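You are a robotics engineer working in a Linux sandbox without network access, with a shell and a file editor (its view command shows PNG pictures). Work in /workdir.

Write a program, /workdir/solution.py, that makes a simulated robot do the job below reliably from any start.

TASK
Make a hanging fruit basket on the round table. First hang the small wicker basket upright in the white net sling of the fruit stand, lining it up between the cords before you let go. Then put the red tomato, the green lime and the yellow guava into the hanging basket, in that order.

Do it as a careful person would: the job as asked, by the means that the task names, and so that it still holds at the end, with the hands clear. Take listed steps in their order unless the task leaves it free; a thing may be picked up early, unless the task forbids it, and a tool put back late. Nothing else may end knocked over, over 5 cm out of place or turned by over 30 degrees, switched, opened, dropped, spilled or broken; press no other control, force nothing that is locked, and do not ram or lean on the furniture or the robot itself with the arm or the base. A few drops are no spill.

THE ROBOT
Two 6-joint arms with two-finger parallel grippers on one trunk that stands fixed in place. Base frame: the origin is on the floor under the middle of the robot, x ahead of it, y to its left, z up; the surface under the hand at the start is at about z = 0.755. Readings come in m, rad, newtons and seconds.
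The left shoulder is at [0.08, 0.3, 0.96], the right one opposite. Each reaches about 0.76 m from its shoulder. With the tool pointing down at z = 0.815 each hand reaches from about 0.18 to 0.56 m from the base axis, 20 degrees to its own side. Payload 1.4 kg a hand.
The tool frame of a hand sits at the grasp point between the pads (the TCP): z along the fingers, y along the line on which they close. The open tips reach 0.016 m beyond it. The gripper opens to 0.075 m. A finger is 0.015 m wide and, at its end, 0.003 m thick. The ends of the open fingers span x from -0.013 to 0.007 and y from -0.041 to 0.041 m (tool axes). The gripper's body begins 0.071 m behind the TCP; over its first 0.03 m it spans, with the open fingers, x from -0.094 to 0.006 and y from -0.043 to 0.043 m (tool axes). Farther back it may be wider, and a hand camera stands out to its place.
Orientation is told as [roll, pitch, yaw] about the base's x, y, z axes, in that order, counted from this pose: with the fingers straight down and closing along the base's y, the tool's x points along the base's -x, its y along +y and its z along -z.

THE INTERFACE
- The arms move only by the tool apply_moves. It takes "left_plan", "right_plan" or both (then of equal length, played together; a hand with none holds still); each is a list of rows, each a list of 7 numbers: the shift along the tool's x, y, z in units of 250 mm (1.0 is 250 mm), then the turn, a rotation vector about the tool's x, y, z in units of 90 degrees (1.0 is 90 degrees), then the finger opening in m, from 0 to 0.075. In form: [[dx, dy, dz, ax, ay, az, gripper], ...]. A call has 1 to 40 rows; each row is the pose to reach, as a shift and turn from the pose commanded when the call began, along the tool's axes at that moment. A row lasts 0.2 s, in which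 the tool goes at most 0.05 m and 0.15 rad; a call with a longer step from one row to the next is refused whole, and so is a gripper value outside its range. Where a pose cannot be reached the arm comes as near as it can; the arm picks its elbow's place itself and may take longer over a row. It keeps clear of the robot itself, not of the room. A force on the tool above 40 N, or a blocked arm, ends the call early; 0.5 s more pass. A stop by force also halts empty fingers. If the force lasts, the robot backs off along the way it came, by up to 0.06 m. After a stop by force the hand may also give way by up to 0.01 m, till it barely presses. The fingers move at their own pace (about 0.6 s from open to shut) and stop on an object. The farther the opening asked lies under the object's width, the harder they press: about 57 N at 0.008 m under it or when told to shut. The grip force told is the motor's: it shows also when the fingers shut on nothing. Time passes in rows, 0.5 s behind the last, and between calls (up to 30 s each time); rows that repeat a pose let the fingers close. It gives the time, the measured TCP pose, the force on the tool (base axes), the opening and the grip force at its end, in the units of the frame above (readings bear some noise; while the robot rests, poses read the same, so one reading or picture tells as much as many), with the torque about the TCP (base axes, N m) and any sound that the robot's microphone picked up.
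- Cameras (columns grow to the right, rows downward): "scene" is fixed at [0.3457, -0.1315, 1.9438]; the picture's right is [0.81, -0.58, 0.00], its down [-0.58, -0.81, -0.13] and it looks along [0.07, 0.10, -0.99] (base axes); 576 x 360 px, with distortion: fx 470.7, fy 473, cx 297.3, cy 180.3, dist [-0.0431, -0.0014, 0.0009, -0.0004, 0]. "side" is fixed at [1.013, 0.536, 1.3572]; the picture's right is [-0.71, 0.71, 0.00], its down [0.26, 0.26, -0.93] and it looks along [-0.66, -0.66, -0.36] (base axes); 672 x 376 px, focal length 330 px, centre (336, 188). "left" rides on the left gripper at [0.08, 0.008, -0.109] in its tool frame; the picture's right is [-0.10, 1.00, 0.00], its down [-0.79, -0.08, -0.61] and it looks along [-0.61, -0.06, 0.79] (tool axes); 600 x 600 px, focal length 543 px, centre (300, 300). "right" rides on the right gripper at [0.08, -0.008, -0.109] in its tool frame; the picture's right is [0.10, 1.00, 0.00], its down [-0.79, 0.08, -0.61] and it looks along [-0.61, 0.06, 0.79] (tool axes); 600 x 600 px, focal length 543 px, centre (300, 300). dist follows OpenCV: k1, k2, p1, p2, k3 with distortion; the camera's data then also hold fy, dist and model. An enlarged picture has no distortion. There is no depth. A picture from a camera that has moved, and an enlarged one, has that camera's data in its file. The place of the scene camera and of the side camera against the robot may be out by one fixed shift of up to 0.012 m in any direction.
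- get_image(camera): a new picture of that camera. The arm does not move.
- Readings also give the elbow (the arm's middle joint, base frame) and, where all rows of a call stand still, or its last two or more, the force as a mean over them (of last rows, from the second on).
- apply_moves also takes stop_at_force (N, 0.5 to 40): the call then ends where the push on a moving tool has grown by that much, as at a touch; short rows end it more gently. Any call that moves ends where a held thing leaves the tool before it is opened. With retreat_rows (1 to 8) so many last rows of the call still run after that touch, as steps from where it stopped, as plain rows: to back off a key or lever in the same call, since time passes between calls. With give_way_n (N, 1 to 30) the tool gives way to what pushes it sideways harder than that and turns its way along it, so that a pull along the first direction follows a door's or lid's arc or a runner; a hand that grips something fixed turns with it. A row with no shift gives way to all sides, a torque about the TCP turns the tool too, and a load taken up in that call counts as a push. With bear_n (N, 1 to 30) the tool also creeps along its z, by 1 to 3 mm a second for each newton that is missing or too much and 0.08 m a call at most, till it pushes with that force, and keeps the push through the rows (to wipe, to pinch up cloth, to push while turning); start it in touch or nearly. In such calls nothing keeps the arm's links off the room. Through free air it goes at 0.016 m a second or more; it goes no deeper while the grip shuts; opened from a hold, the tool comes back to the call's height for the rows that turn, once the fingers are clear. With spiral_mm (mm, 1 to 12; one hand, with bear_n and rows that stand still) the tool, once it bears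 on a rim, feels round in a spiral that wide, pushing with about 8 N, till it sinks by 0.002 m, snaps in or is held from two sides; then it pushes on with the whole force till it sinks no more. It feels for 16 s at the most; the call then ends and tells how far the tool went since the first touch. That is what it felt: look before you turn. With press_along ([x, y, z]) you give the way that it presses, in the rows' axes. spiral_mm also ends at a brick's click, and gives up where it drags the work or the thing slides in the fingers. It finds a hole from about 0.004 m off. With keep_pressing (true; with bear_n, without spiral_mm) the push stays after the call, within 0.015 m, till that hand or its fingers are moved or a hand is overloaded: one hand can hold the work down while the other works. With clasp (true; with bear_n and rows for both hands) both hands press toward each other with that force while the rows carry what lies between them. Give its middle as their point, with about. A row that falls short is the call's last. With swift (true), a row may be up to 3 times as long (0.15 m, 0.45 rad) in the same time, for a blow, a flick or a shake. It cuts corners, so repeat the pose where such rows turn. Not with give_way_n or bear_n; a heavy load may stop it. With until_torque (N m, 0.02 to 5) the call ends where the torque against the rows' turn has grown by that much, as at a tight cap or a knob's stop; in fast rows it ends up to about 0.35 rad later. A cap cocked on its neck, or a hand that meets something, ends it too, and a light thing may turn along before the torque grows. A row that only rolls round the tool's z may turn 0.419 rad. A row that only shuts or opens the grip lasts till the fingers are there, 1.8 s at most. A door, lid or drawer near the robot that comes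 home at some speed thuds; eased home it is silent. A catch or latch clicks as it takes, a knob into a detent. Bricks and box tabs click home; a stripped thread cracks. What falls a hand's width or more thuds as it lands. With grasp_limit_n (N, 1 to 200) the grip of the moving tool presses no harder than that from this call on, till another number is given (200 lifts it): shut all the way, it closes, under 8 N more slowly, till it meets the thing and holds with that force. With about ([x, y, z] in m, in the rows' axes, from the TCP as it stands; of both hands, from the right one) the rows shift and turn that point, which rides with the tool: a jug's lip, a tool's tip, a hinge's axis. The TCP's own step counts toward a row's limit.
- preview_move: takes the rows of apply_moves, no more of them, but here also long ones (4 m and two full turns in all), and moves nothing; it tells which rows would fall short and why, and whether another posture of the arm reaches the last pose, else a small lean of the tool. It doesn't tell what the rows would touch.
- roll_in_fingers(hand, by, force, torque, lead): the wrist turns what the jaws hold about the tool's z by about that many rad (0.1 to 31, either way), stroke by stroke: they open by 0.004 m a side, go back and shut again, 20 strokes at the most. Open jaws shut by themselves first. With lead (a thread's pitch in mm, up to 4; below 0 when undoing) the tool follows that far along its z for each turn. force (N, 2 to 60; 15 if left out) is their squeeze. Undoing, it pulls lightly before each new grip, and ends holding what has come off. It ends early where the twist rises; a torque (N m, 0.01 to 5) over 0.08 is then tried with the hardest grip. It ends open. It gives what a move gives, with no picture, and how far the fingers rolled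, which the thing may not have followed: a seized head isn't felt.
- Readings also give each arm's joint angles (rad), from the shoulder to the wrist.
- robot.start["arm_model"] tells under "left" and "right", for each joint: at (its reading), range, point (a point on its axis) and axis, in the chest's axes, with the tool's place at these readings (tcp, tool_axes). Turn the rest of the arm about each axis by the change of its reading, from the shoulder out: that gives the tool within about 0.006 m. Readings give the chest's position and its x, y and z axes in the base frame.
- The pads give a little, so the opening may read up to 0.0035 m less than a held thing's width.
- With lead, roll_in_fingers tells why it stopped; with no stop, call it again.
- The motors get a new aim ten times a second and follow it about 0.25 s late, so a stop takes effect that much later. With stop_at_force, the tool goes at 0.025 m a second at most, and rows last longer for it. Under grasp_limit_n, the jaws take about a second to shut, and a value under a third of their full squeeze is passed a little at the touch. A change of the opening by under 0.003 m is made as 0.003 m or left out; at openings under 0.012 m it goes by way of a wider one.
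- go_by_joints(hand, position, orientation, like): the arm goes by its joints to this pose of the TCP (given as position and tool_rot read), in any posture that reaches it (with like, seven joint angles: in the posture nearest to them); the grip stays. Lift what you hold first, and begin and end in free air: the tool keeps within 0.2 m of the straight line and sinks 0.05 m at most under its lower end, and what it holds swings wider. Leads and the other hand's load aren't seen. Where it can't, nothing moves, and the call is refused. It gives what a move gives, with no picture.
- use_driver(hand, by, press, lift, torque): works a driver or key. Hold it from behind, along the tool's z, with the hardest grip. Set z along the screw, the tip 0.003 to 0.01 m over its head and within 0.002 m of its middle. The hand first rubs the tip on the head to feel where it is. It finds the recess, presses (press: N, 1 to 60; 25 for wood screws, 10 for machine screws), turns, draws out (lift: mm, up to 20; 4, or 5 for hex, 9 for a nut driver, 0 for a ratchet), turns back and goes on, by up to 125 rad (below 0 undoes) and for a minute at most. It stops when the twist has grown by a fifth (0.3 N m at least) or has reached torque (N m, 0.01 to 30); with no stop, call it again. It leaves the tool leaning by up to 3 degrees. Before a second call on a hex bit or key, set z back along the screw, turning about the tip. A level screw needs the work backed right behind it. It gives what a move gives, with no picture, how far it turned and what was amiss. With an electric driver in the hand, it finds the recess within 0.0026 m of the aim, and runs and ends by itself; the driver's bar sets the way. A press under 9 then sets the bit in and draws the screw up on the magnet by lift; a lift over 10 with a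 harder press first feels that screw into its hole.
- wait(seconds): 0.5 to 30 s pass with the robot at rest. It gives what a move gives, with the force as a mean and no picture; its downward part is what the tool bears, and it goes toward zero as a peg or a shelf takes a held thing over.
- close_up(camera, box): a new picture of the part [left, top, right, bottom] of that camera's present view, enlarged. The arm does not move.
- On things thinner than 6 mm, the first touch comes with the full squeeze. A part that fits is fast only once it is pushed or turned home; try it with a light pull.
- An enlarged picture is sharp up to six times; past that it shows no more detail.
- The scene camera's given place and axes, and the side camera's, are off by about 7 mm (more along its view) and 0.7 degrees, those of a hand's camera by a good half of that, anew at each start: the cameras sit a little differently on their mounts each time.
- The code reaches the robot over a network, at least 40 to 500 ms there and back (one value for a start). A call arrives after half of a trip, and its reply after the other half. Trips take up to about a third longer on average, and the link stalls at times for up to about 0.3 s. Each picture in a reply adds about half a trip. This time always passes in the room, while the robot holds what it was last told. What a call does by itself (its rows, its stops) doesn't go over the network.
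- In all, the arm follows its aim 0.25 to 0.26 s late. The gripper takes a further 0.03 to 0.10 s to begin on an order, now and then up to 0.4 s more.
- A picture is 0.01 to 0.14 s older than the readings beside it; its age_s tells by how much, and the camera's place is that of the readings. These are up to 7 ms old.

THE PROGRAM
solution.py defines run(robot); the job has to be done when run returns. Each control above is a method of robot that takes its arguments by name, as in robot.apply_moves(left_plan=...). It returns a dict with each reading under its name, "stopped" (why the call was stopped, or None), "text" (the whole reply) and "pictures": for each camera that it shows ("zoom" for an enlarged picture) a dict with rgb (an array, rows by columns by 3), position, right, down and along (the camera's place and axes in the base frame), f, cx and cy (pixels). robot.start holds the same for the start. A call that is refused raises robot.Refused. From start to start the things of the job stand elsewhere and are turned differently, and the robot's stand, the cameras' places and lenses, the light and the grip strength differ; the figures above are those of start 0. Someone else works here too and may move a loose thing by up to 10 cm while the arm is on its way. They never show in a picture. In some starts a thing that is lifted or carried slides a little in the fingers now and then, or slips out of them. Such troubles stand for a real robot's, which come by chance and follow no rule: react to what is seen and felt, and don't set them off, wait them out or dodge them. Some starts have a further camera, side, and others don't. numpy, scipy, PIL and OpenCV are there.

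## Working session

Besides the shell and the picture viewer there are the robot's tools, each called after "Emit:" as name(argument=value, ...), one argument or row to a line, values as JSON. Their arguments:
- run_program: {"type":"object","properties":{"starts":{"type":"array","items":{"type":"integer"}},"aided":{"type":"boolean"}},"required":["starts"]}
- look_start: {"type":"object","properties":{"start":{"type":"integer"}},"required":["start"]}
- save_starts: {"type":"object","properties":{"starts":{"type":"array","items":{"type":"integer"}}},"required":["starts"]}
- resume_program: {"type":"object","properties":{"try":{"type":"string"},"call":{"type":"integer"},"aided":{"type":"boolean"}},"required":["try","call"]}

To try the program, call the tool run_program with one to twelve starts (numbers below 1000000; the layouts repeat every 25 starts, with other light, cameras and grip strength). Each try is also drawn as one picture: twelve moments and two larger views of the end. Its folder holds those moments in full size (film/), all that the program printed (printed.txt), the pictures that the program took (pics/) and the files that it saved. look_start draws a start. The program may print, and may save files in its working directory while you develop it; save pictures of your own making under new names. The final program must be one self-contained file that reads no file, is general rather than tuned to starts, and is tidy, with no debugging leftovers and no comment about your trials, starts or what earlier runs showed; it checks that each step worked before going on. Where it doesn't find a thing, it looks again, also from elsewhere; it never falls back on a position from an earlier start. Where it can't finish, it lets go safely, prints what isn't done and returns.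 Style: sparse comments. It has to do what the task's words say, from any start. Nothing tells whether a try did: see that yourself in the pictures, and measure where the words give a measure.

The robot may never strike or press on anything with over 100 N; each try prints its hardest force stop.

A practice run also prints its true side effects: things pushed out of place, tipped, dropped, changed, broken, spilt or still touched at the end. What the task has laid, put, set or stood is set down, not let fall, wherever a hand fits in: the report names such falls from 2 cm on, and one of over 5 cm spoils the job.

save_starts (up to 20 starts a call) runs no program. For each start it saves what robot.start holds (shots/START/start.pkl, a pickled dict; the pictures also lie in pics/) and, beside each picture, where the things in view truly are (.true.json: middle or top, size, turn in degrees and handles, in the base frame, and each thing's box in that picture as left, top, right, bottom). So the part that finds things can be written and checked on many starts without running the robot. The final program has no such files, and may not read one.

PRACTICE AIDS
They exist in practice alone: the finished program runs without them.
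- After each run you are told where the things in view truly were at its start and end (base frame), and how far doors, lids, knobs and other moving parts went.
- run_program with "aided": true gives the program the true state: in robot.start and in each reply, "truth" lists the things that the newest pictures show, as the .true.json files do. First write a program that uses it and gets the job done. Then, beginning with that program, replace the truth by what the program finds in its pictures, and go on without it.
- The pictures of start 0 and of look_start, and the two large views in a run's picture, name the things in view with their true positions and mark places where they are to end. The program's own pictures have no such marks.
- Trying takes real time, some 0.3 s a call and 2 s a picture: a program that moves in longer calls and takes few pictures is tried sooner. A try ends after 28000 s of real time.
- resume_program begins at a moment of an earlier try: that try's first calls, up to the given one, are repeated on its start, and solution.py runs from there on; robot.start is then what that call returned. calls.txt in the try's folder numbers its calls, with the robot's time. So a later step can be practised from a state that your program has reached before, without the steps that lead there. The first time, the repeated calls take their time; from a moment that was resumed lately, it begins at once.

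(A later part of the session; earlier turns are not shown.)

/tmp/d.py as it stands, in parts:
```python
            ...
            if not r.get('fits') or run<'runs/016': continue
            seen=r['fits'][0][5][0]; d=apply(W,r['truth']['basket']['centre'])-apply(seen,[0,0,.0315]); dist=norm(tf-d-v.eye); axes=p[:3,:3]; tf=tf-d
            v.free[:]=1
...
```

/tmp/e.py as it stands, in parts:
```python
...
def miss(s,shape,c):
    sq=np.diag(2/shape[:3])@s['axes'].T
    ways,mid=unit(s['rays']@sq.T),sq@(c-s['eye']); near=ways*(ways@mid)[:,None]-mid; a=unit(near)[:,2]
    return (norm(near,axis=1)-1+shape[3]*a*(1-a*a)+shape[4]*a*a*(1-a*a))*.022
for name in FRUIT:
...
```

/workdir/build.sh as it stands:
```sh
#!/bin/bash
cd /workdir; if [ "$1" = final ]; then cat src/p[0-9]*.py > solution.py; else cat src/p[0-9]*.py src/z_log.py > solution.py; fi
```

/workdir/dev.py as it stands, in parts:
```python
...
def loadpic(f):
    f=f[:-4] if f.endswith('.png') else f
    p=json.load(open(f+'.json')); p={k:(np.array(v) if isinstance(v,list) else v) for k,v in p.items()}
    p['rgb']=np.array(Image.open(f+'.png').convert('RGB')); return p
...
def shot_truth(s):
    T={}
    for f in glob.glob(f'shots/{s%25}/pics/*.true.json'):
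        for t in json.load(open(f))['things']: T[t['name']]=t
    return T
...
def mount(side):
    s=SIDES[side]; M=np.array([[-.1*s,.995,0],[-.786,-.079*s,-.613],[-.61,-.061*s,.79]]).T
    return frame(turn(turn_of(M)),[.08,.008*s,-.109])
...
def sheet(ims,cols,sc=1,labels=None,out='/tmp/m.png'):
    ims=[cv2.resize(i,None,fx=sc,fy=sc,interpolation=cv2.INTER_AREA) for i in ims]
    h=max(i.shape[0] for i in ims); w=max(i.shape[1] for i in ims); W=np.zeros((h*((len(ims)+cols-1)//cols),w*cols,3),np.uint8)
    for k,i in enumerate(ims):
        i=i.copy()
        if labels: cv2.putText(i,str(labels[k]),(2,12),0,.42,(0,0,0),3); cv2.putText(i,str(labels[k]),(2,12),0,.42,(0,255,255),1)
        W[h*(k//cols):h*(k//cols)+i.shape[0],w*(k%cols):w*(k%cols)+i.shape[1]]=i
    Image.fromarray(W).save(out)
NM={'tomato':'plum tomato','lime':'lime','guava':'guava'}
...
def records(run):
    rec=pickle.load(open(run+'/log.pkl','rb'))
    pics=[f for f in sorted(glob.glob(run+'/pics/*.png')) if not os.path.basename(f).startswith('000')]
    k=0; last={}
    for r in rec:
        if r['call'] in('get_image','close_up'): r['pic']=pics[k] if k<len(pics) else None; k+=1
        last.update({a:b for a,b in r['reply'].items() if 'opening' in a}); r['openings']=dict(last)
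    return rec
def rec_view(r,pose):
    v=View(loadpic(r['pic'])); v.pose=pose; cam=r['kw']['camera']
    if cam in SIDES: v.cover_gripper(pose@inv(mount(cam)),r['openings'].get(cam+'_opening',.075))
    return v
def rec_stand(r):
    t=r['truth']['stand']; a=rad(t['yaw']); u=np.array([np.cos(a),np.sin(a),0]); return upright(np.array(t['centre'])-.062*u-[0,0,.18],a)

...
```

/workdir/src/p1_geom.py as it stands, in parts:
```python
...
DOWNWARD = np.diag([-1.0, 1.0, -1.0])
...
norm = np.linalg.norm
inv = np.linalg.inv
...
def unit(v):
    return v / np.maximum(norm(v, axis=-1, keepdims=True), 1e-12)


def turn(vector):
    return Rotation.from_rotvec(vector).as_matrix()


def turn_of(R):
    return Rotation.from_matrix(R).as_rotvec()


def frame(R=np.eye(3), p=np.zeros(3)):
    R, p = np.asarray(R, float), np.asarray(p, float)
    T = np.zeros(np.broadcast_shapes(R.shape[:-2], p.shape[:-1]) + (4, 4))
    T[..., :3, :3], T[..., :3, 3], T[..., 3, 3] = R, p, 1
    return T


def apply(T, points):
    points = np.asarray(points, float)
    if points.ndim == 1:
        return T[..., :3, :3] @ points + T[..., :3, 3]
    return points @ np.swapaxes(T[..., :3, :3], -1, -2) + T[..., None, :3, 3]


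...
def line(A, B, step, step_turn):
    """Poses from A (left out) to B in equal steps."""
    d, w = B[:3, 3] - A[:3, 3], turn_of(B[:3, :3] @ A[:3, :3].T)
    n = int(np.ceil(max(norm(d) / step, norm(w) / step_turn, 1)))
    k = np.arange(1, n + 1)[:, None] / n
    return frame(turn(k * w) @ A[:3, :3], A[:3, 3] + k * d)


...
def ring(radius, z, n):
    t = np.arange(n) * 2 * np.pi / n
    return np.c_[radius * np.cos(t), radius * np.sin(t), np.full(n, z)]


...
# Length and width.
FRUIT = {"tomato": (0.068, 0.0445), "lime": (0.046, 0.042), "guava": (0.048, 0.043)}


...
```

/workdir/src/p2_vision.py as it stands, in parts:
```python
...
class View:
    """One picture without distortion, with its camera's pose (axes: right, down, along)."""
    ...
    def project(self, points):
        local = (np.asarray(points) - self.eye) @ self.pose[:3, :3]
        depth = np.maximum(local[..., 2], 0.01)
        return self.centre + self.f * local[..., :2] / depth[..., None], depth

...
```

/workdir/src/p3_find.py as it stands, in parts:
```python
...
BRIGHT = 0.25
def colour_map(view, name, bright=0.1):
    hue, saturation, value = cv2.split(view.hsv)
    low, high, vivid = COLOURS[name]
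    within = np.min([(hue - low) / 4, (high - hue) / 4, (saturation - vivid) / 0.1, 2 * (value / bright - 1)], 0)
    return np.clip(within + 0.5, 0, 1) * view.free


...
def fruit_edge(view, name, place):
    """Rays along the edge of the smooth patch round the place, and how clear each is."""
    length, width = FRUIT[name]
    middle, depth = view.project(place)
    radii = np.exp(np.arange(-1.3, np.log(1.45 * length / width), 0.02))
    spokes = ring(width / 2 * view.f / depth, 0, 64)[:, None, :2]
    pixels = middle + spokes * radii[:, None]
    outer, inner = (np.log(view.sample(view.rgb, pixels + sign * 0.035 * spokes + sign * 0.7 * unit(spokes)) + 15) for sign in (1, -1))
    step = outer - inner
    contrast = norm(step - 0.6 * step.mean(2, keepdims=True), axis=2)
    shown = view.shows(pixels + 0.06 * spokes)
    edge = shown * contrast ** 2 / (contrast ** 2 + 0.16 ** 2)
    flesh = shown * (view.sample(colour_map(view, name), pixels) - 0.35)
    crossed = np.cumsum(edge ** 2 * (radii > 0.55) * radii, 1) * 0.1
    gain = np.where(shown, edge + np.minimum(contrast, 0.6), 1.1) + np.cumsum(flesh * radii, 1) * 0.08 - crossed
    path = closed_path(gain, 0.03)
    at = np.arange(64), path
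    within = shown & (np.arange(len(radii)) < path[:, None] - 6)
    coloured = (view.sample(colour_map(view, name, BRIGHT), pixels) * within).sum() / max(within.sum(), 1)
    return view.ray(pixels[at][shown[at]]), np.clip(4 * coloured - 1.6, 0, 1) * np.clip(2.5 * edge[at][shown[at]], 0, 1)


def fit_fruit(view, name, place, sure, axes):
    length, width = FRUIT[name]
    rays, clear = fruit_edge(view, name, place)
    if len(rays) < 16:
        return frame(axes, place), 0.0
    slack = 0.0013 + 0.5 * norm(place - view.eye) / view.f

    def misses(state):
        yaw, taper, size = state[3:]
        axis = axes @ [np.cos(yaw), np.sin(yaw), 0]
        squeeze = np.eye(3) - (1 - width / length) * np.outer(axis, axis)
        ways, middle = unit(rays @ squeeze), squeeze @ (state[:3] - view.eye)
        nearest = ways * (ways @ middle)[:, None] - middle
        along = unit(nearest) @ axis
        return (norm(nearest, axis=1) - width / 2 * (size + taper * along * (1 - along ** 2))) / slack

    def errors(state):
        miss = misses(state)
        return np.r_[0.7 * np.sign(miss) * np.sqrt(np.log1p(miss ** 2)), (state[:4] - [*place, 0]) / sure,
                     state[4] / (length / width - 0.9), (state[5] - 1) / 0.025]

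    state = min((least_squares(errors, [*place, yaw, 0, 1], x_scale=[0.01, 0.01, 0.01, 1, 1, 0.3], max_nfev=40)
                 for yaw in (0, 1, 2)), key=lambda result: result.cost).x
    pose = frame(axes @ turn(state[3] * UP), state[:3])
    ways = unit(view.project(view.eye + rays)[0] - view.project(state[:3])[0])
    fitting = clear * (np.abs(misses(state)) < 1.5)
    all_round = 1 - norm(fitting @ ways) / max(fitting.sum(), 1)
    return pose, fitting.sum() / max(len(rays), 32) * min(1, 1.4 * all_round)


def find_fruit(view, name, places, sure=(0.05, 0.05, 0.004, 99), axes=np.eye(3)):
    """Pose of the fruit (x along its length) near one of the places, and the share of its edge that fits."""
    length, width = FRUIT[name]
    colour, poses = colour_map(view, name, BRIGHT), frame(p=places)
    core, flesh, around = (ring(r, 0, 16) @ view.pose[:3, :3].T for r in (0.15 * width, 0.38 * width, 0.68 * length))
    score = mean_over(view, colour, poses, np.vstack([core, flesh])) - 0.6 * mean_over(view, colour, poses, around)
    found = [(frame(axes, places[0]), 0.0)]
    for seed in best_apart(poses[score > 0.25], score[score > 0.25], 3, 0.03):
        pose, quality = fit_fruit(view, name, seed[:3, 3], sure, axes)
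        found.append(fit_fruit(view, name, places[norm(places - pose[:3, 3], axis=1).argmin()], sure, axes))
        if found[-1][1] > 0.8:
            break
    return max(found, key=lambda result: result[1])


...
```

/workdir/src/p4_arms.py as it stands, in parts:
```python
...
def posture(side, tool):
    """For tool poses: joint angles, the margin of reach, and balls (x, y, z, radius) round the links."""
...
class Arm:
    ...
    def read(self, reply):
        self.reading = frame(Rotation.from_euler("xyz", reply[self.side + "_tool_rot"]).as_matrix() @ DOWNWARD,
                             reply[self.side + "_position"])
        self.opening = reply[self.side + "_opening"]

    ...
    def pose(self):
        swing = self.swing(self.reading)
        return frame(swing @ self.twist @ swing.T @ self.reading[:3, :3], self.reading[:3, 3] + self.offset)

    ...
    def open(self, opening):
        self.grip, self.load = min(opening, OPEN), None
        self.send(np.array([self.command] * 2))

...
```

View /tmp/m.png

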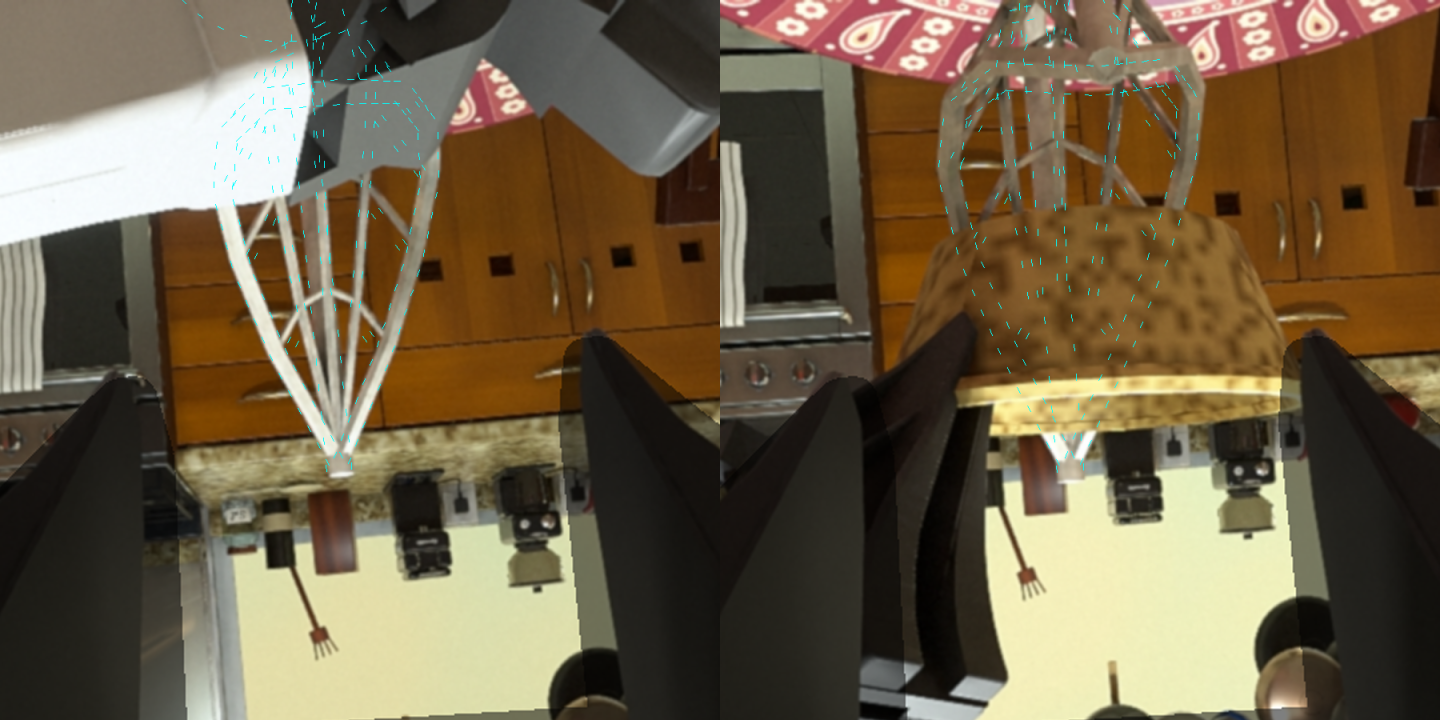

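```bash
cd /workdir && cat > /tmp/a.py <<'E'
from dev import *
np.set_printoptions(precision=1,sign=' ',floatmode='fixed')
def rd(p,s): return frame(Rotation.from_euler('xyz',p[s+'_tool_rot']).as_matrix()@DOWNWARD,p[s+'_position'])
for run,side,lo,hi in (('runs/016_start11','right',17,75),('runs/016_start8','left',18,48)):
    rec=records(run); last=None; lastc=None
    for r,nx in zip(rec,rec[1:]):
        if r['call']!='apply_moves': continue
        c=nx['arms'][side][2]; q=posture(side,rd(r['reply'],side))[0]; qc=posture(side,c)[0]
        if lo<=r['n']<=hi: print(r['n'],r['stack'][-3][:6],'dcmd',np.degrees(qc-lastc),'drift/dq',np.degrees(q-last),'lag',np.degrees(qc-q),'mm',(c[:3,3]-r['reply'][side+'_position'])*1e3)
        last,lastc=q,qc
E
python -c "import sys; sys.path.insert(0,'.'); exec(open('/tmp/a.py').read())"
```

```text
18 travel dcmd [-23.2 -46.4  26.3  30.9 -13.9 -20.7] drift/dq [-23.1 -45.9  26.4  30.2 -14.2 -20.9] lag [-0.1 -1.3  0.6 -1.1  0.2 -0.1] mm [ 0.5 -1.3  8.7]
19 nudge dcmd [-0.1 -1.2  0.5 -1.1  0.2 -0.1] drift/dq [-0.0 -1.5  1.2 -1.2  0.3  0.4] lag [-0.2 -1.0 -0.0 -1.0  0.0 -0.5] mm [ 1.9 -1.3 10.8]
23 nudge dcmd [ 1.0 -0.8  4.0 -2.3  2.5 -0.7] drift/dq [ 0.7 -1.3  4.8 -2.5  2.6 -0.6] lag [ 0.1 -0.5 -0.8 -0.8  0.0 -0.6] mm [  3.4   2.1  10.6]
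24 nudge dcmd [ 0.3  0.7 -0.9  0.2 -0.1 -0.1] drift/dq [ 0.2 -0.1 -0.6 -0.2  0.1 -0.3] lag [ 0.2  0.4 -1.1 -0.5 -0.1 -0.4] mm [ 3.6  3.7  5.3]
28 nudge dcmd [ 0.2 -1.7  7.8 -5.5  0.5 -0.0] drift/dq [ 0.2 -0.4  6.7 -4.8  0.3 -0.3] lag [ 0.3 -0.9  0.0 -1.1  0.0 -0.2] mm [ 1.2  2.9  9.7]
29 nudge dcmd [ 0.0 -1.2  1.0 -0.6  0.1  0.2] drift/dq [ 0.1 -1.2  0.8 -0.6  0.0  0.2] lag [ 0.2 -0.9  0.2 -1.1  0.1 -0.2] mm [ 1.2  2.0  8.3]
33 nudge dcmd [ 0.3  1.1 -1.9  0.9  0.1  0.3] drift/dq [ 0.2  0.2 -1.8  0.9  0.2  0.3] lag [ 0.3  0.0  0.0 -1.2 -0.0 -0.1] mm [ 2.7  3.6  2.2]
34 nudge dcmd [ 0.1  0.9 -0.1 -0.1 -0.1  0.0] drift/dq [ 0.0  0.3  0.2 -0.3 -0.1  0.1] lag [ 0.3  0.7 -0.3 -1.0 -0.1 -0.2] mm [ 3.8  4.4 -1.2]
38 nudge dcmd [ 0.3  1.7 -2.1  0.8  0.1  0.3] drift/dq [ 0.5  2.1 -2.2  0.9  0.1  0.3] lag [ 0.1  0.2 -0.3 -1.0 -0.1 -0.1] mm [ 4.1  2.3  2.5]
39 nudge dcmd [-0.3 -0.5  0.1 -0.1 -0.0  0.1] drift/dq [-0.2 -0.1  0.1 -0.2 -0.0  0.3] lag [ 0.0 -0.2 -0.3 -0.9 -0.1 -0.4] mm [ 3.4  1.5  5.9]
43 nudge dcmd [-0.3 -0.3  2.3 -1.8 -0.2 -0.3] drift/dq [-0.1  0.2  0.9 -0.7  0.1 -0.4] lag [-0.2 -0.7  1.1 -1.9 -0.4 -0.3] mm [ 2.7  0.5  3.4]
47 nudge dcmd [-1.7  0.4 -8.9  7.5 -3.4  0.3] drift/dq [-1.5 -0.3 -7.2  6.0 -3.1  0.5] lag [-0.3 -0.0 -0.6 -0.4 -0.7 -0.5] mm [ 2.9  0.1  6.0]
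48 travel dcmd [ 0.0  0.0  0.0  0.0  0.0  0.0] drift/dq [-0.1  0.1  0.3 -0.3 -0.4 -0.2] lag [-0.2 -0.1 -0.9 -0.1 -0.3 -0.3] mm [ 2.4 -0.4  7.4]
50 travel dcmd [ 1.0  3.0 -9.6  9.2  2.7 -1.2] drift/dq [ 0.4  2.7 -9.8  9.4  2.2 -1.3] lag [ 0.4  0.2 -0.7 -0.2  0.2 -0.2] mm [ 1.5  3.2  3.0]
51 nudge dcmd [ 0.4  0.2 -0.8 -0.2  0.2 -0.3] drift/dq [ 0.5  0.3 -0.9  0.2  0.4 -0.2] lag [ 0.3  0.1 -0.6 -0.6 -0.0 -0.3] mm [ 2.3  3.4  3.8]
55 nudge dcmd [ 0.7 -2.1 10.6 -9.0  0.6  0.5] drift/dq [ 0.5 -0.7  9.4 -8.1  0.1  0.1] lag [ 0.5 -1.3  0.6 -1.5  0.4  0.1] mm [ 0.1  3.1  9.5]
56 nudge dcmd [ 0.2 -1.3  1.0 -0.9  0.5  0.4] drift/dq [ 0.4 -0.6  0.7 -0.6  0.5  0.4] lag [ 0.3 -1.9  0.9 -1.8  0.4  0.1] mm [-0.4  1.1 13.5]
60 nudge dcmd [-0.6 -2.6  7.3 -5.0 -0.5 -0.6] drift/dq [-0.2 -2.9  7.5 -5.5  0.2 -0.0] lag [-0.2 -1.6  0.7 -1.3 -0.3 -0.5] mm [ 0.3 -0.7 12.1]
61 nudge dcmd [-0.4  0.4 -0.3  0.5 -0.7 -0.6] drift/dq [-0.4 -0.2  0.5  0.1 -0.4 -0.3] lag [-0.2 -1.0 -0.1 -0.8 -0.6 -0.7] mm [  1.3   0.5  11.7]
65 nudge dcmd [ 0.0  1.2 -1.7  0.6 -0.0 -0.0] drift/dq [ 0.0  0.1 -1.1  0.2 -0.4 -0.1] lag [-0.1  0.1 -0.7 -0.4 -0.3 -0.6] mm [ 3.5  0.5  5.0]
66 nudge dcmd [ 0.0  1.1 -0.6  0.4  0.4  0.2] drift/dq [ 0.0  1.0 -0.7  0.4  0.1 -0.0] lag [-0.1  0.2 -0.6 -0.4  0.0 -0.4] mm [ 3.8 -0.0  2.6]
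70 nudge dcmd [-0.2 -0.8  4.6 -3.7 -0.1 -0.2] drift/dq [-0.2 -0.2  4.2 -3.2 -0.0 -0.1] lag [-0.1 -0.4 -0.2 -0.8 -0.1 -0.4] mm [ 3.3 -0.0  6.0]
75 _open dcmd [ 0.0  0.0 -0.0  0.0  0.0  0.0] drift/dq [-0.0 -0.0 -0.0 -0.4 -0.0 -0.0] lag [-0.1 -0.4 -0.1 -0.4 -0.0 -0.4] mm [ 1.7 -0.2  4.8]
19 travel dcmd [ 38.3   0.1 -53.7  51.4  47.3  41.9] drift/dq [ 38.3  -1.6 -53.5  53.0  46.8  41.3] lag [ 0.2  0.8 -1.2 -1.1  0.4  0.5] mm [ 5.8 -5.3  3.3]
20 nudge dcmd [ 0.2  0.8 -1.1 -1.3  0.4  0.4] drift/dq [ 0.1  1.6 -2.2 -0.4  0.6  0.5] lag [ 0.2  0.0 -0.1 -2.0  0.2  0.4] mm [ 4.7 -5.9  5.2]
24 nudge dcmd [-0.4 -2.8  7.5 -4.5 -1.6  1.3] drift/dq [-0.1 -1.6  7.8 -5.6 -1.2  0.9] lag [-0.0 -1.2 -0.4 -0.9 -0.2  0.8] mm [ 1.2 -1.9 15.5]
25 nudge dcmd [-0.2 -1.1 -0.5  1.2 -0.4  0.4] drift/dq [-0.2 -0.7 -1.1  1.3 -0.2  0.8] lag [-0.1 -1.6  0.3 -0.9 -0.4  0.5] mm [-0.5 -0.4 14.6]
29 nudge dcmd [-0.4 -2.0  7.0 -4.4 -0.3 -0.2] drift/dq [-0.3 -2.8  7.6 -4.3 -0.5 -0.0] lag [-0.2 -0.7 -0.3 -1.0 -0.2  0.2] mm [ 3.0 -0.9 10.9]
30 nudge dcmd [-0.1  0.9 -0.7 -0.1  0.2 -0.2] drift/dq [-0.1  0.0 -0.1 -0.1 -0.1 -0.0] lag [-0.2  0.2 -0.9 -1.1  0.1  0.0] mm [ 6.0 -1.4  7.1]
34 nudge dcmd [-0.2  2.4 -3.3  1.7  0.5 -0.9] drift/dq [-0.3  2.0 -3.2  1.1  0.5 -0.9] lag [-0.1  0.5 -1.0 -0.5  0.1  0.0] mm [ 4.6 -1.7  3.1]
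35 nudge dcmd [ 0.1  0.3 -0.1  0.6 -0.0 -0.0] drift/dq [ 0.1  0.4 -0.2  0.3  0.1 -0.3] lag [-0.1  0.5 -0.9 -0.2 -0.0  0.3] mm [ 3.4 -1.2  2.0]
39 nudge dcmd [ 0.2 -2.2  4.9 -4.2 -0.2  0.6] drift/dq [ 0.1 -0.7  3.4 -2.8 -0.0  0.5] lag [ 0.0 -1.0  0.6 -1.5 -0.2  0.3] mm [ 1.4 -2.3  8.5]
40 nudge dcmd [ 0.2 -1.4  1.3 -1.3 -0.1  0.1] drift/dq [ 0.1 -1.0  1.5 -1.2 -0.1  0.2] lag [ 0.1 -1.3  0.4 -1.6 -0.2  0.2] mm [ 0.7 -3.1 13.2]
44 nudge dcmd [ 0.3 -1.3  3.5 -2.2  0.2  0.1] drift/dq [ 0.2 -1.2  3.2 -2.1  0.1  0.0] lag [ 0.2 -1.4  0.7 -1.8 -0.1  0.4] mm [ 0.4 -3.2 12.3]
```

```bash
cd /workdir && rm -rf src_ctx3 && cp -r src src_ctx3 && python - <<'E'
import re
def sub(f,a,b,n=1):
    s=open(f).read(); assert s.count(a)>=1,(f,a); open(f,'w').write(s.replace(a,b) if n==0 else s.replace(a,b,n))
def between(f,a,b,new):
    s=open(f).read(); i=s.index(a); j=s.index(b,i); open(f,'w').write(s[:i]+new+s[j:])
sub('src/p1_geom.py','''FRUIT = {"tomato": (0.068, 0.0445), "lime": (0.046, 0.042), "guava": (0.048, 0.043)}
''','''FRUIT = {"tomato": (0.07, 0.0465), "lime": (0.048, 0.044), "guava": (0.051, 0.045)}
# The outline that shows in pictures: an egg's three diameters, and how it narrows toward the stem on top.
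EGGS = {"tomato": (0.0604, 0.0414, 0.0433, 0.08), "lime": (0.0428, 0.0403, 0.0407, 0.02),
        "guava": (0.0433, 0.0401, 0.0475, 0.48)}
''')
f='src/p3_find.py'
sub(f,'''    length, width = FRUIT[name]
    middle, depth = view.project(place)
    radii = np.exp(np.arange(-1.3, np.log(1.45 * length / width), 0.02))''','''    length, width = max(EGGS[name][:3]), EGGS[name][1]
    middle, depth = view.project(place)
    radii = np.exp(np.arange(-1.3, np.log(1.55 * length / width), 0.02))''')
between(f,'def fit_fruit','def find_fruit','''def fit_fruit(view, name, place, sure, axes):
    *diameters, taper = EGGS[name]
    rays, clear = fruit_edge(view, name, place)
    if len(rays) < 16:
        return frame(axes, place), 0.0
    slack = 0.0011 + 0.5 * norm(place - view.eye) / view.f

    def turned(state):
        return axes @ Rotation.from_euler("ZXY", state[3:6]).as_matrix()

    def misses(state):
        squeeze = turned(state) * diameters[1] / diameters
        ways, middle = unit(rays @ squeeze), (state[:3] - view.eye) @ squeeze
        nearest = ways * (ways @ middle)[:, None] - middle
        high = unit(nearest)[:, 2]
        return (norm(nearest, axis=1) - diameters[1] / 2 * (state[6] - taper * high * (1 - high ** 2))) / slack

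    def errors(state):
        forgiven = np.r_[misses(state), state[4:6] / 0.05]
        return np.r_[0.8 * np.sign(forgiven) * np.sqrt(np.log1p(forgiven ** 2)),
                     (state[:4] - [*place, 0]) / sure, (state[6] - 1) / 0.015]

    starts = [(yaw, 0, 0) for yaw in (0, 1, 2)] + [(yaw, 1.2, 0) for yaw in (0, 1.6, 3.2, 4.8) if taper > 0.2]
    state = min((least_squares(errors, [*place, *start, 1], x_scale=[0.01, 0.01, 0.01, 1, 1, 1, 0.3], max_nfev=30)
                 for start in starts), key=lambda result: result.cost).x
    ways = unit(view.project(view.eye + rays)[0] - view.project(state[:3])[0])
    fitting = clear * (np.abs(misses(state)) < 1.7)
    all_round = 1 - norm(fitting @ ways) / max(fitting.sum(), 1)
    return frame(turned(state), state[:3]), fitting.sum() / max(len(rays), 32) * min(1, 1.4 * all_round)


''')
sub(f,'''    length, width = FRUIT[name]
    colour, poses = colour_map(view, name, BRIGHT), frame(p=places)
    core, flesh, around = (ring(r, 0, 16) @ view.pose[:3, :3].T for r in (0.15 * width, 0.38 * width, 0.68 * length))''','''    colour, poses = colour_map(view, name, BRIGHT), frame(p=places)
    core, flesh, around = (ring(r, 0, 16) @ view.pose[:3, :3].T for r in (0.0065, 0.016, 0.66 * FRUIT[name][0]))''')
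E
cat > /tmp/a.py <<'E'
from dev import *
np.set_printoptions(precision=1,sign=' ',floatmode='fixed')
for run in sorted(glob.glob('runs/016*')):
  rec=records(run)
  for i,r in enumerate(rec):
    if r['call']=='get_image' and 'regard_fruit' in r['stack'] and r.get('fits'):
        name,vp,places,(p,q),a=r['fruit'][0]
        _,vps,guess,pivot,spread,(seen,qb)=r['fits'][0]
        v=rec_view(r,vp)
        S=r['things']['stand']@inv(rec_stand(r))
        tb=apply(S,r['truth']['basket']['centre']); tf=apply(S,r['truth'][name]['centre'])
        d=tb-apply(seen,[0,0,.0335-.002])
        tool=vp@inv(mount(r['kw']['camera'])); T=lambda x: apply(inv(tool),x)*1e3
        t=time.time(); p1,q1=find_fruit(v,name,places,*a); t=time.time()-t; v.free[:]=1; p2,q2=find_fruit(v,name,places,*a)
        print(run[-7:],name[:4],'true',T(tf-d),'err masked',T(p1[:3,3])-T(tf-d),'bare',T(p2[:3,3])-T(tf-d),'q %.2f %.2f t %.2f'%(q1,q2,t))
E
python -c "import sys; sys.path.insert(0,'.'); exec(open('/tmp/a.py').read())"; cat fruitset.py
```

```text
_start1 toma true [-1.5  2.9 -5.0] err masked [-4.4 -4.0 14.3] bare [ 0.8 -6.0 11.0] q 1.00 0.95 t 0.10
_start1 lime true [ 6.2  2.5  2.8] err masked [-1.9 -6.3  0.7] bare [-0.7 -6.6 -1.2] q 0.98 1.00 t 0.08
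_start1 guav true [ 3.5  0.5 -0.6] err masked [-1.8 -3.0  2.9] bare [ 1.2  1.2  5.6] q 0.86 0.98 t 0.16
start11 toma true [ 3.6  0.2 -2.4] err masked [-6.5  3.3 13.9] bare [-4.6  2.7  6.7] q 0.76 0.83 t 0.11
start11 lime true [ 5.2 -0.9  2.0] err masked [ 1.0  4.1  2.0] bare [ 2.0  4.0  0.1] q 1.00 1.00 t 0.06
start11 guav true [ 0.7  1.3  0.7] err masked [-2.8  1.4  0.7] bare [ 0.0  1.6 -4.3] q 0.34 0.77 t 0.21
start19 toma true [ 2.0  4.4  4.1] err masked [ 2.3 -3.5  4.6] bare [ 4.3 -4.0  1.7] q 0.98 1.00 t 0.08
_start8 toma true [-1.7 -2.4  2.1] err masked [-0.0  2.3 11.9] bare [ 1.6  2.3  8.7] q 0.98 1.00 t 0.11
_start8 lime true [ 4.0 -2.7  0.8] err masked [ 1.2  1.4 -0.9] bare [ 0.8  1.5 -0.1] q 1.00 1.00 t 0.06
_start8 guav true [ 0.8 -1.4  3.6] err masked [ 0.8  1.6  2.8] bare [ 0.8  1.6  2.4] q 1.00 1.00 t 0.19
exec(open('dev.py').read())
def cases(runs,kinds):
    for run in runs:
        for r in records(run):
            for e in r.get('fruit',[]):
                name,pose,places,res=e[:4]
                kind=[k for k in ('regard_lying','regard_fruit','look_inside','spot_fruit') if k in r['stack']]
                kind=kind[0] if kind else 'spot_fruit'
                if kind not in kinds: continue
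                v=rec_view(r,pose); args=e[4] if len(e)>4 else ()
                if kind=='regard_fruit' and not args: args=((.003,.003,.003,.15),(pose@inv(mount(r['kw']['camera']))@r['held'][1][1])[:3,:3])
                if places is None:
                    places=table_places(name)
                    if 'basket' in r['things']: v.cover(apply(r['things']['basket'],np.vstack([ring(RIM_R+RIM_TUBE,RIM_Z,24),ring(FOOT_R,0,24)])),2)
                true=apply(r['things']['stand']@inv(rec_stand(r)),r['truth'][name]['centre']) if name in r['truth'] else None
                yield run,r,kind,name,v,places,args,true
if __name__=='__main__':
    runs=sorted(sum([glob.glob('runs/'+a) for a in sys.argv[2].split(',')],[])); mode=sys.argv[3] if len(sys.argv)>3 else 'all'
    ims=[];lab=[];stat=[]
    for run,r,kind,name,v,places,args,true in cases(runs,sys.argv[1]):
        im,p,q=fruit_overlay(v,name,places,130,*args)
        d=(p[:3,3]-true)*1e3 if true is not None else np.zeros(3)
        good=norm(d)<25
        stat.append((name,good,q,*d))
        if mode=='all' or (good and q<float(mode)) or (not good and q>.3):
            ims.append(im); lab.append(f"{run.split('start')[1]}:{r['n']} {'' if good else 'X'} q{q:.2f}")
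    for n in FRUIT:
        a=np.array([s[2:] for s in stat if s[0]==n and s[1]]); b=[s[2] for s in stat if s[0]==n and not s[1]]
        if len(a): print(n,len(a),'q min/5%/med',np.percentile(a[:,0],[0,5,50]).round(2),'err',a[:,1:].mean(0).round(1),a[:,1:].std(0).round(1),'false',len(b),np.round(sorted(b)[-4:],2))
    print(len(ims),'shown')
    if ims: sheet(ims[:80],10,labels=lab)
```

```bash
cd /workdir && cat > solution.py <<'E'
def run(robot):
    for t in robot.start["truth"]:
        if t["name"] in ("plum tomato","lime","guava"):
            import numpy as np
            for cam in ("side","scene"):
                p=robot.start["pictures"][cam]; d=np.array(t["centre"])-p["position"]
                z=d@p["along"]; u=p["cx"]+p["f"]*(d@p["right"])/z; v=p["cy"]+p["f"]*(d@p["down"])/z
                robot.close_up(camera=cam,box=[int(u-40),int(v-24),int(u+40),int(v+24)])
E
```

```text
(no output)
```

Emit:
run_program(
  starts=[11],
  aided=true,
)

```text
start 11: the program ran to its end; ended at 2 s after 6 calls; force stops 0; side effects: none; picture: runs/017_start11/film.png
truly, at the start (base frame, m): bread basket middle [0.624, 0.167, 0.789], turned 44.0 degrees; macrame banana stand middle [0.614, -0.119, 0.939], turned 135.0 degrees; plum tomato middle [0.373, -0.081, 0.778], turned -36.0 degrees; lime middle [0.474, 0.046, 0.777], turned -141.0 degrees; guava middle [0.352, 0.013, 0.777], turned 142.0 degrees; straw mat middle [0.681, -0.128, 0.757], turned 135.0 degrees
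truly, at the end (base frame, m): bread basket middle [0.624, 0.167, 0.789], turned 44.0 degrees; macrame banana stand middle [0.614, -0.119, 0.939], turned 135.0 degrees; plum tomato middle [0.373, -0.081, 0.778], turned -36.0 degrees; lime middle [0.474, 0.046, 0.777], turned -141.0 degrees; guava middle [0.352, 0.013, 0.777], turned 142.0 degrees; straw mat middle [0.681, -0.128, 0.757], turned 135.0 degrees
```

```bash
cd /workdir && ./build.sh && cat > /tmp/a.py <<'E'
from dev import *
ims=[]; T=shot_truth(11)
for f in sorted(glob.glob('runs/017_start11/pics/*zoom.png')):
    v=View(loadpic(f)); im=loadpic(f)['rgb'].copy()
    n=min(NM.values(),key=lambda n: norm(v.project(np.array(T[n]['centre']))[0]-v.size/2)); t=T[n]
    c,d=v.project(np.array(t['centre'])); k=v.f/d
    im=cv2.warpAffine(im,np.array([[4000/k,0,240-4000/k*c[0]],[0,4000/k,200-4000/k*c[1]]]),(480,400),flags=cv2.INTER_CUBIC)
    for x in range(0,480,40): cv2.line(im,(x,390),(x,400),(0,255,255))
    for y in range(0,400,40): cv2.line(im,(0,y),(10,y),(0,255,255))
    ims.append(im)
sheet(ims[::2]+ims[1::2],3)
E
python -c "import sys; sys.path.insert(0,'.'); exec(open('/tmp/a.py').read())"
```

```text
(no output)
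```

View /tmp/m.png

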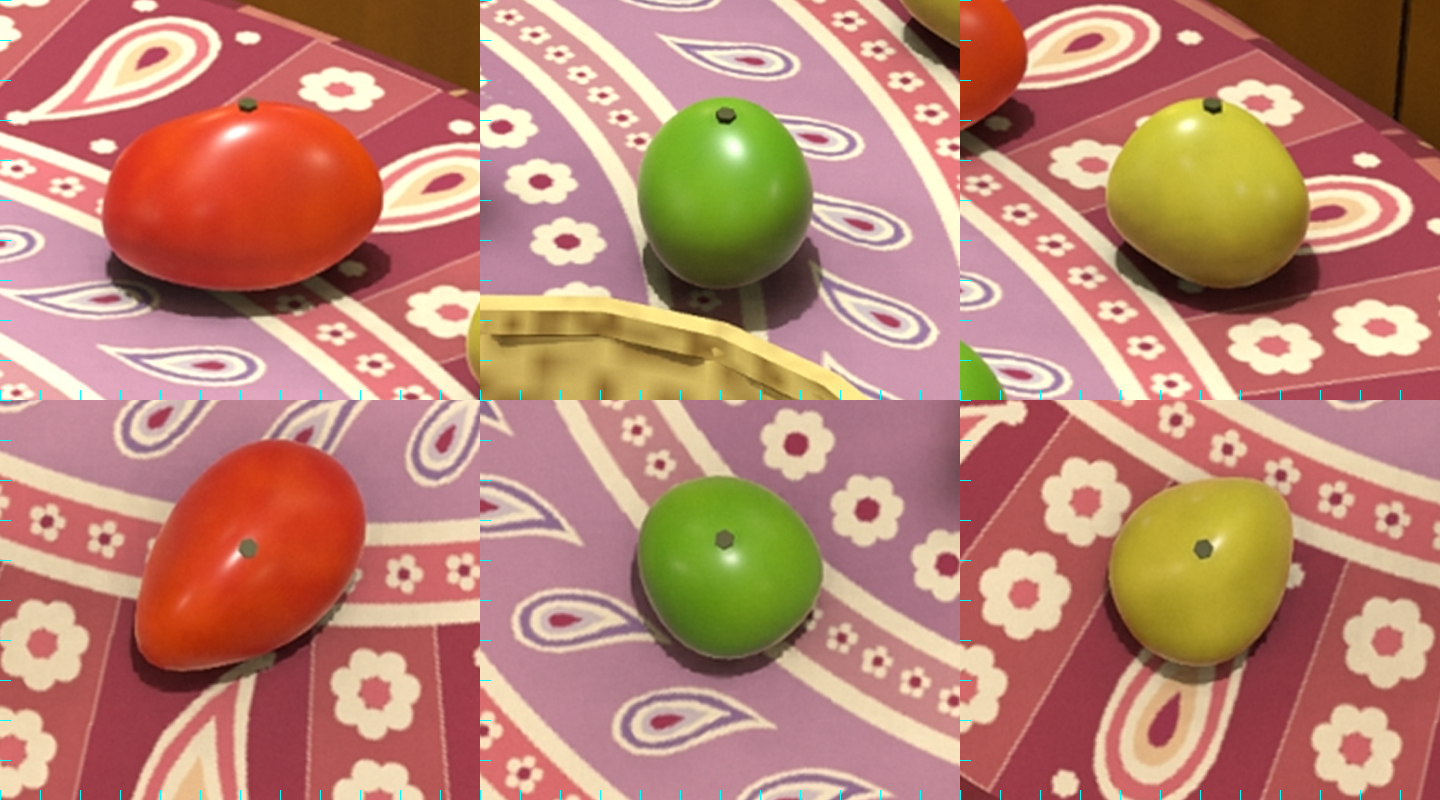

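```bash
cd /workdir && cp src_ctx3/p1_geom.py src_ctx3/p3_find.py src/ && cat > /tmp/a.py <<'E'
from dev import *
ims=[]; lab=[]
for run in ('runs/016_start11','runs/016_start1'):
 for r in records(run):
  if r['n'] in ((2,86,95) if run[-2:]=='11' else (49,59)):
    for f in r['fruit']:
        name,vp,places,(p,q)=f[:4]; v=rec_view(r,vp); v.free[:]=1
        rays,clear=fruit_edge(v,name,p[:3,3]); c,d=v.project(p[:3,3]); k=v.f/d
        M=np.array([[4000/k,0,180-4000/k*c[0]],[0,4000/k,180-4000/k*c[1]]])
        im=cv2.warpAffine(loadpic(r['pic'])['rgb'],M,(360,360),flags=cv2.INTER_CUBIC)
        for ray in rays: cv2.circle(im,tuple(np.round(M@np.r_[v.project(v.eye+ray)[0],1]).astype(int).tolist()),1,(0,255,255),-1)
        ims.append(im); lab.append((r['n'],round(d,3),round(v.f)))
sheet(ims,4,1,lab)
E
python -c "import sys; sys.path.insert(0,'.'); exec(open('/tmp/a.py').read())"
```

```text
(no output)
```

View /tmp/m.png

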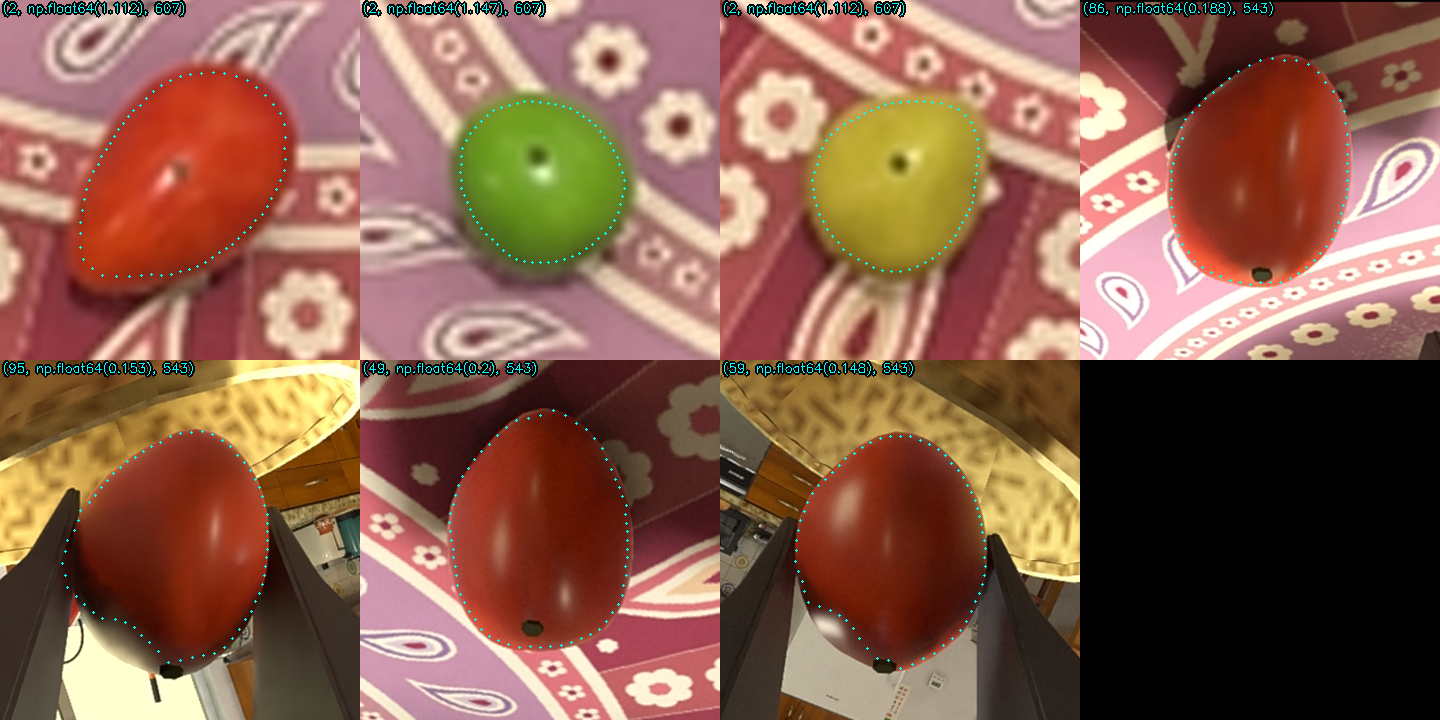

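```bash
cd /workdir && sed -i 's/return view.ray(pixels\[at\]\[shown\[at\]\]), /return view.ray((pixels + 1.2 * unit(spokes))[at][shown[at]]), /' src/p3_find.py && sed -i "s/axes=p\[:3,:3\]; tf=tf-d/axes=f[4][1]; tf=tf-d; axes=axes@turn(np.pi*UP*(np.cos(rad(t['yaw'])-yaw_of(axes))<0))/" /tmp/d.py && python -c "import sys; sys.path.insert(0,'.'); exec(open('/tmp/d.py').read())" && sed -i "s/a=unit(near)\[:,2\]/a=unit(near)[:,0]; b=unit(near)[:,2]/; s/shape\[4\]\*a\*a\*(1-a\*a)/shape[4]*b*(1-b*b)/" /tmp/e.py && python -W ignore -c "import sys; sys.path.insert(0,'.'); exec(open('/tmp/e.py').read())"
```

```text
Counter({('tomato', 'regard_lying'): 17, ('lime', 'regard_lying'): 13, ('tomato', 'spot_fruit'): 8, ('lime', 'spot_fruit'): 8, ('guava', 'spot_fruit'): 8, ('guava', 'regard_lying'): 8, ('tomato', 'regard_fruit'): 4, ('lime', 'regard_fruit'): 3, ('guava', 'regard_fruit'): 3})
tomato [64.37 43.91 43.21 -0.16  0.  ]
   regard_lying rms 0.38 dist% [] 
   regard_fruit rms 0.58 dist% [1.19 1.36 0.71 0.86] [ 0.42 -1.01 -3.69]
   spot_fruit rms 0.33 dist% [-1.77 -2.09 -2.02 -0.85 -2.01 -0.72 -0.89 -1.69] 
tomato [64.45 44.09 42.49 -0.16  0.08]
   regard_lying rms 0.39 dist% [] 
   regard_fruit rms 0.57 dist% [1.2  1.26 0.68 0.8 ] [ 0.46 -0.99 -2.99]
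   spot_fruit rms 0.33 dist% [-1.64 -1.99 -1.96 -0.8  -1.91 -0.65 -0.76 -1.65] 
lime [46.02 42.92 41.87 -0.08  0.  ]
   regard_lying rms 0.28 dist% [] 
   regard_fruit rms 0.41 dist% [0.28 1.26 0.52] [-1.08 -3.1  -0.99]
   spot_fruit rms 0.28 dist% [-1.46 -0.79 -0.71 -0.25 -0.94 -0.49 -0.3  -1.12] 
lime [46.07 43.01 41.53 -0.08  0.05]
   regard_lying rms 0.28 dist% [] 
   regard_fruit rms 0.43 dist% [0.16 1.29 0.51] [-1.09 -3.04 -0.56]
   spot_fruit rms 0.27 dist% [-1.43 -0.76 -0.64 -0.19 -0.9  -0.43 -0.28 -1.11] 
guava [48.11 42.2  46.11 -0.2  -0.  ]
   regard_lying rms 0.42 dist% [] 
   regard_fruit rms 0.74 dist% [1.1  2.19 0.94] [-0.59  0.11 -2.44]
   spot_fruit rms 0.35 dist% [-3.1  -2.07 -0.35 -2.64 -2.55 -1.45 -0.52  0.05] 
guava [47.98 42.11 47.38 -0.16  0.26]
   regard_lying rms 0.38 dist% [] 
   regard_fruit rms 0.62 dist% [1.63 2.11 1.4 ] [-1.93  0.21 -1.23]
   spot_fruit rms 0.35 dist% [-3.47 -2.21 -0.61 -3.   -2.73 -1.82 -1.06 -0.36] 
```

```bash
cd /workdir && cat > /tmp/ed.py <<'E'
def sub(f,a,b,n=1):
    f='/workdir/src/'+f; s=open(f).read(); assert s.count(a)>=1,(f,a); open(f,'w').write(s.replace(a,b) if n==0 else s.replace(a,b,n))
def between(f,a,b,new):
    f='/workdir/src/'+f; s=open(f).read(); i=s.index(a); j=s.index(b,i) if b else len(s); open(f,'w').write(s[:i]+new+s[j:])
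E
python - <<'E'
exec(open('/tmp/ed.py').read())
sub('p1_geom.py','''FRUIT = {"tomato": (0.068, 0.0445), "lime": (0.046, 0.042), "guava": (0.048, 0.043)}
''','''FRUIT = {"tomato": (0.069, 0.045), "lime": (0.047, 0.0435), "guava": (0.05, 0.0445)}
# The egg that fits each fruit's outline: three diameters, and how it narrows toward one end.
EGGS = {"tomato": (0.0638, 0.0436, 0.043, 0.16), "lime": (0.0457, 0.0427, 0.0416, 0.08),
        "guava": (0.0474, 0.0416, 0.0455, 0.2)}
''')
between('p3_find.py','def fit_fruit','def find_fruit','''def fit_fruit(view, name, place, sure, axes):
    *diameters, taper = EGGS[name]
    rays, clear = fruit_edge(view, name, place)
    if len(rays) < 16:
        return frame(axes, place), 0.0
    slack = 0.0012 + 0.5 * norm(place - view.eye) / view.f

    def turned(state):
        return axes @ Rotation.from_euler("ZY", state[3:5]).as_matrix()

    def misses(state):
        squeeze = turned(state) * diameters[1] / diameters
        ways, middle = unit(rays @ squeeze), (state[:3] - view.eye) @ squeeze
        nearest = ways * (ways @ middle)[:, None] - middle
        along = unit(nearest)[:, 0]
        return (norm(nearest, axis=1) - diameters[1] / 2 * (state[5] + taper * along * (1 - along ** 2))) / slack

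    def errors(state):
        forgiven = np.r_[misses(state), state[4] / 0.02]
        return np.r_[0.8 * np.sign(forgiven) * np.sqrt(np.log1p(forgiven ** 2)),
                     np.r_[state[:3] - place, np.sin(state[3])] / sure, (state[5] - 1) / 0.015]

    starts = [(yaw, tilt) for yaw in np.arange(4) * np.pi / 2 for tilt in (0, 0.5)]
    state = min((least_squares(errors, [*place, *start, 1], x_scale=[0.01, 0.01, 0.01, 1, 1, 0.3], max_nfev=30)
                 for start in starts), key=lambda result: result.cost).x
    ways = unit(view.project(view.eye + rays)[0] - view.project(state[:3])[0])
    fitting = clear * (np.abs(misses(state)) < 1.7)
    all_round = 1 - norm(fitting @ ways) / max(fitting.sum(), 1)
    return frame(turned(state), state[:3]), fitting.sum() / max(len(rays), 32) * min(1, 1.4 * all_round)


''')
E
cat > /tmp/a.py <<'E'
from dev import *
np.set_printoptions(precision=1,sign=' ',floatmode='fixed')
def rd(p,s): return frame(Rotation.from_euler('xyz',p[s+'_tool_rot']).as_matrix()@DOWNWARD,p[s+'_position'])
for run in sorted(glob.glob('runs/016*')):
  rec=records(run); looks=[]
  for i,r in enumerate(rec):
    if r['call']=='get_image' and 'regard_lying' in r['stack']: looks.append(r)
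    if r['call']=='apply_moves' and 'close' in r['stack']: closed=rd(r['reply'],'right')
    if r['call']=='get_image' and 'regard_fruit' in r['stack'] and r.get('fits'):
        name,vp,places,(p,q),a=r['fruit'][0]
        _,vps,guess,pivot,spread,(seen,qb)=r['fits'][0]
        v=rec_view(r,vp)
        S=r['things']['stand']@inv(rec_stand(r))
        tb=apply(S,r['truth']['basket']['centre']); tf=apply(S,r['truth'][name]['centre'])
        d=tb-apply(seen,[0,0,.0335-.002])
        tool=vp@inv(mount(r['kw']['camera'])); T=lambda x: apply(inv(tool),x)*1e3
        places=places[3]+np.outer(np.arange(-.021,.022,.003),vp[:3,1])
        t=time.time(); p1,q1=find_fruit(v,name,places,*a); t=time.time()-t; v.free[:]=1; p2,q2=find_fruit(v,name,places,*a)
        s=f"{run[-3:]} {name[:4]} true {T(tf-d)} masked {T(p1[:3,3])-T(tf-d)} bare {T(p2[:3,3])-T(tf-d)} q {q1:.2f} {q2:.2f} lying"
        for l in looks[-2:]:
            n,lp,pl=l['fruit'][0][:3]; lv=rec_view(l,lp); pp,qq=find_fruit(lv,n,pl,(.05,.05,.012,99))
            j=json.load(open(l['pic'][:-4]+'.json')); raw=frame(turn(turn_of(np.array([j['right'],j['down'],j['along']]).T)),j['position'])
            s+=f" {apply(inv(closed)@raw@inv(lp),pp[:3,3])*1e3-T(tf-d)} {qq:.2f}"
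        print(s)
E
python -c "import sys; sys.path.insert(0,'.'); exec(open('/tmp/a.py').read())"
```

```text
rt1 toma true [-1.5  2.9 -5.0] masked [ 0.9 -4.7  9.7] bare [-2.4 -5.4  7.9] q 0.95 0.94 lying [ 6.2 -4.9  2.6] 1.00 [ 6.1 -5.8  2.7] 1.00
rt1 lime true [ 6.2  2.5  2.8] masked [-2.0 -6.4  2.2] bare [-1.7 -6.8  1.5] q 1.00 1.00 lying [-4.0 -6.9 -1.2] 1.00 [-3.6 -4.4 -0.7] 1.00
rt1 guav true [ 3.5  0.5 -0.6] masked [-0.2 -3.9  3.7] bare [-0.5 -3.3  4.2] q 0.92 0.95 lying [ 2.4  0.6 -1.3] 0.95 [ 2.5 -0.6 -1.0] 1.00
t11 toma true [ 3.6  0.2 -2.4] masked [-1.8  3.1  9.4] bare [-2.3  2.6  7.5] q 0.95 0.80 lying [ 1.2  2.6 -0.3] 1.00 [-0.4  2.5  0.2] 1.00
t11 lime true [ 5.2 -0.9  2.0] masked [-0.4  4.6  2.7] bare [-0.4  4.7  2.6] q 1.00 1.00 lying [ 1.7 -3.8  0.0] 1.00 [ 0.9 -0.2  0.0] 1.00
t11 guav true [ 0.7  1.3  0.7] masked [-3.5  2.3  3.7] bare [-3.0  1.8  3.4] q 0.85 0.83 lying [-1.5  1.0 -0.5] 1.00 [-1.9  1.6  1.2] 1.00
t19 toma true [ 2.0  4.4  4.1] masked [ 6.1 -3.8  2.5] bare [ 1.2 -3.7  4.7] q 1.00 1.00 lying [-3.6  5.7  2.2] 1.00 [-1.1  3.4  4.2] 1.00
rt8 toma true [-1.7 -2.4  2.1] masked [ 6.4  1.4  5.0] bare [ 5.9  1.9  6.2] q 1.00 0.94 lying [ 3.2 -2.7 -1.7] 1.00 [ 3.3 -1.3 -1.4] 1.00
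rt8 lime true [ 4.0 -2.7  0.8] masked [ 0.4  1.7  1.2] bare [-2.0  1.9  3.7] q 1.00 1.00 lying [-5.1 -0.6  2.3] 1.00 [-2.4  2.3  1.6] 1.00
rt8 guav true [ 0.8 -1.4  3.6] masked [ 6.3  0.9  3.7] bare [ 3.4  0.9  3.1] q 1.00 1.00 lying [ 3.9 -1.4 -3.6] 1.00 [ 3.3  1.8 -2.7] 1.00
```

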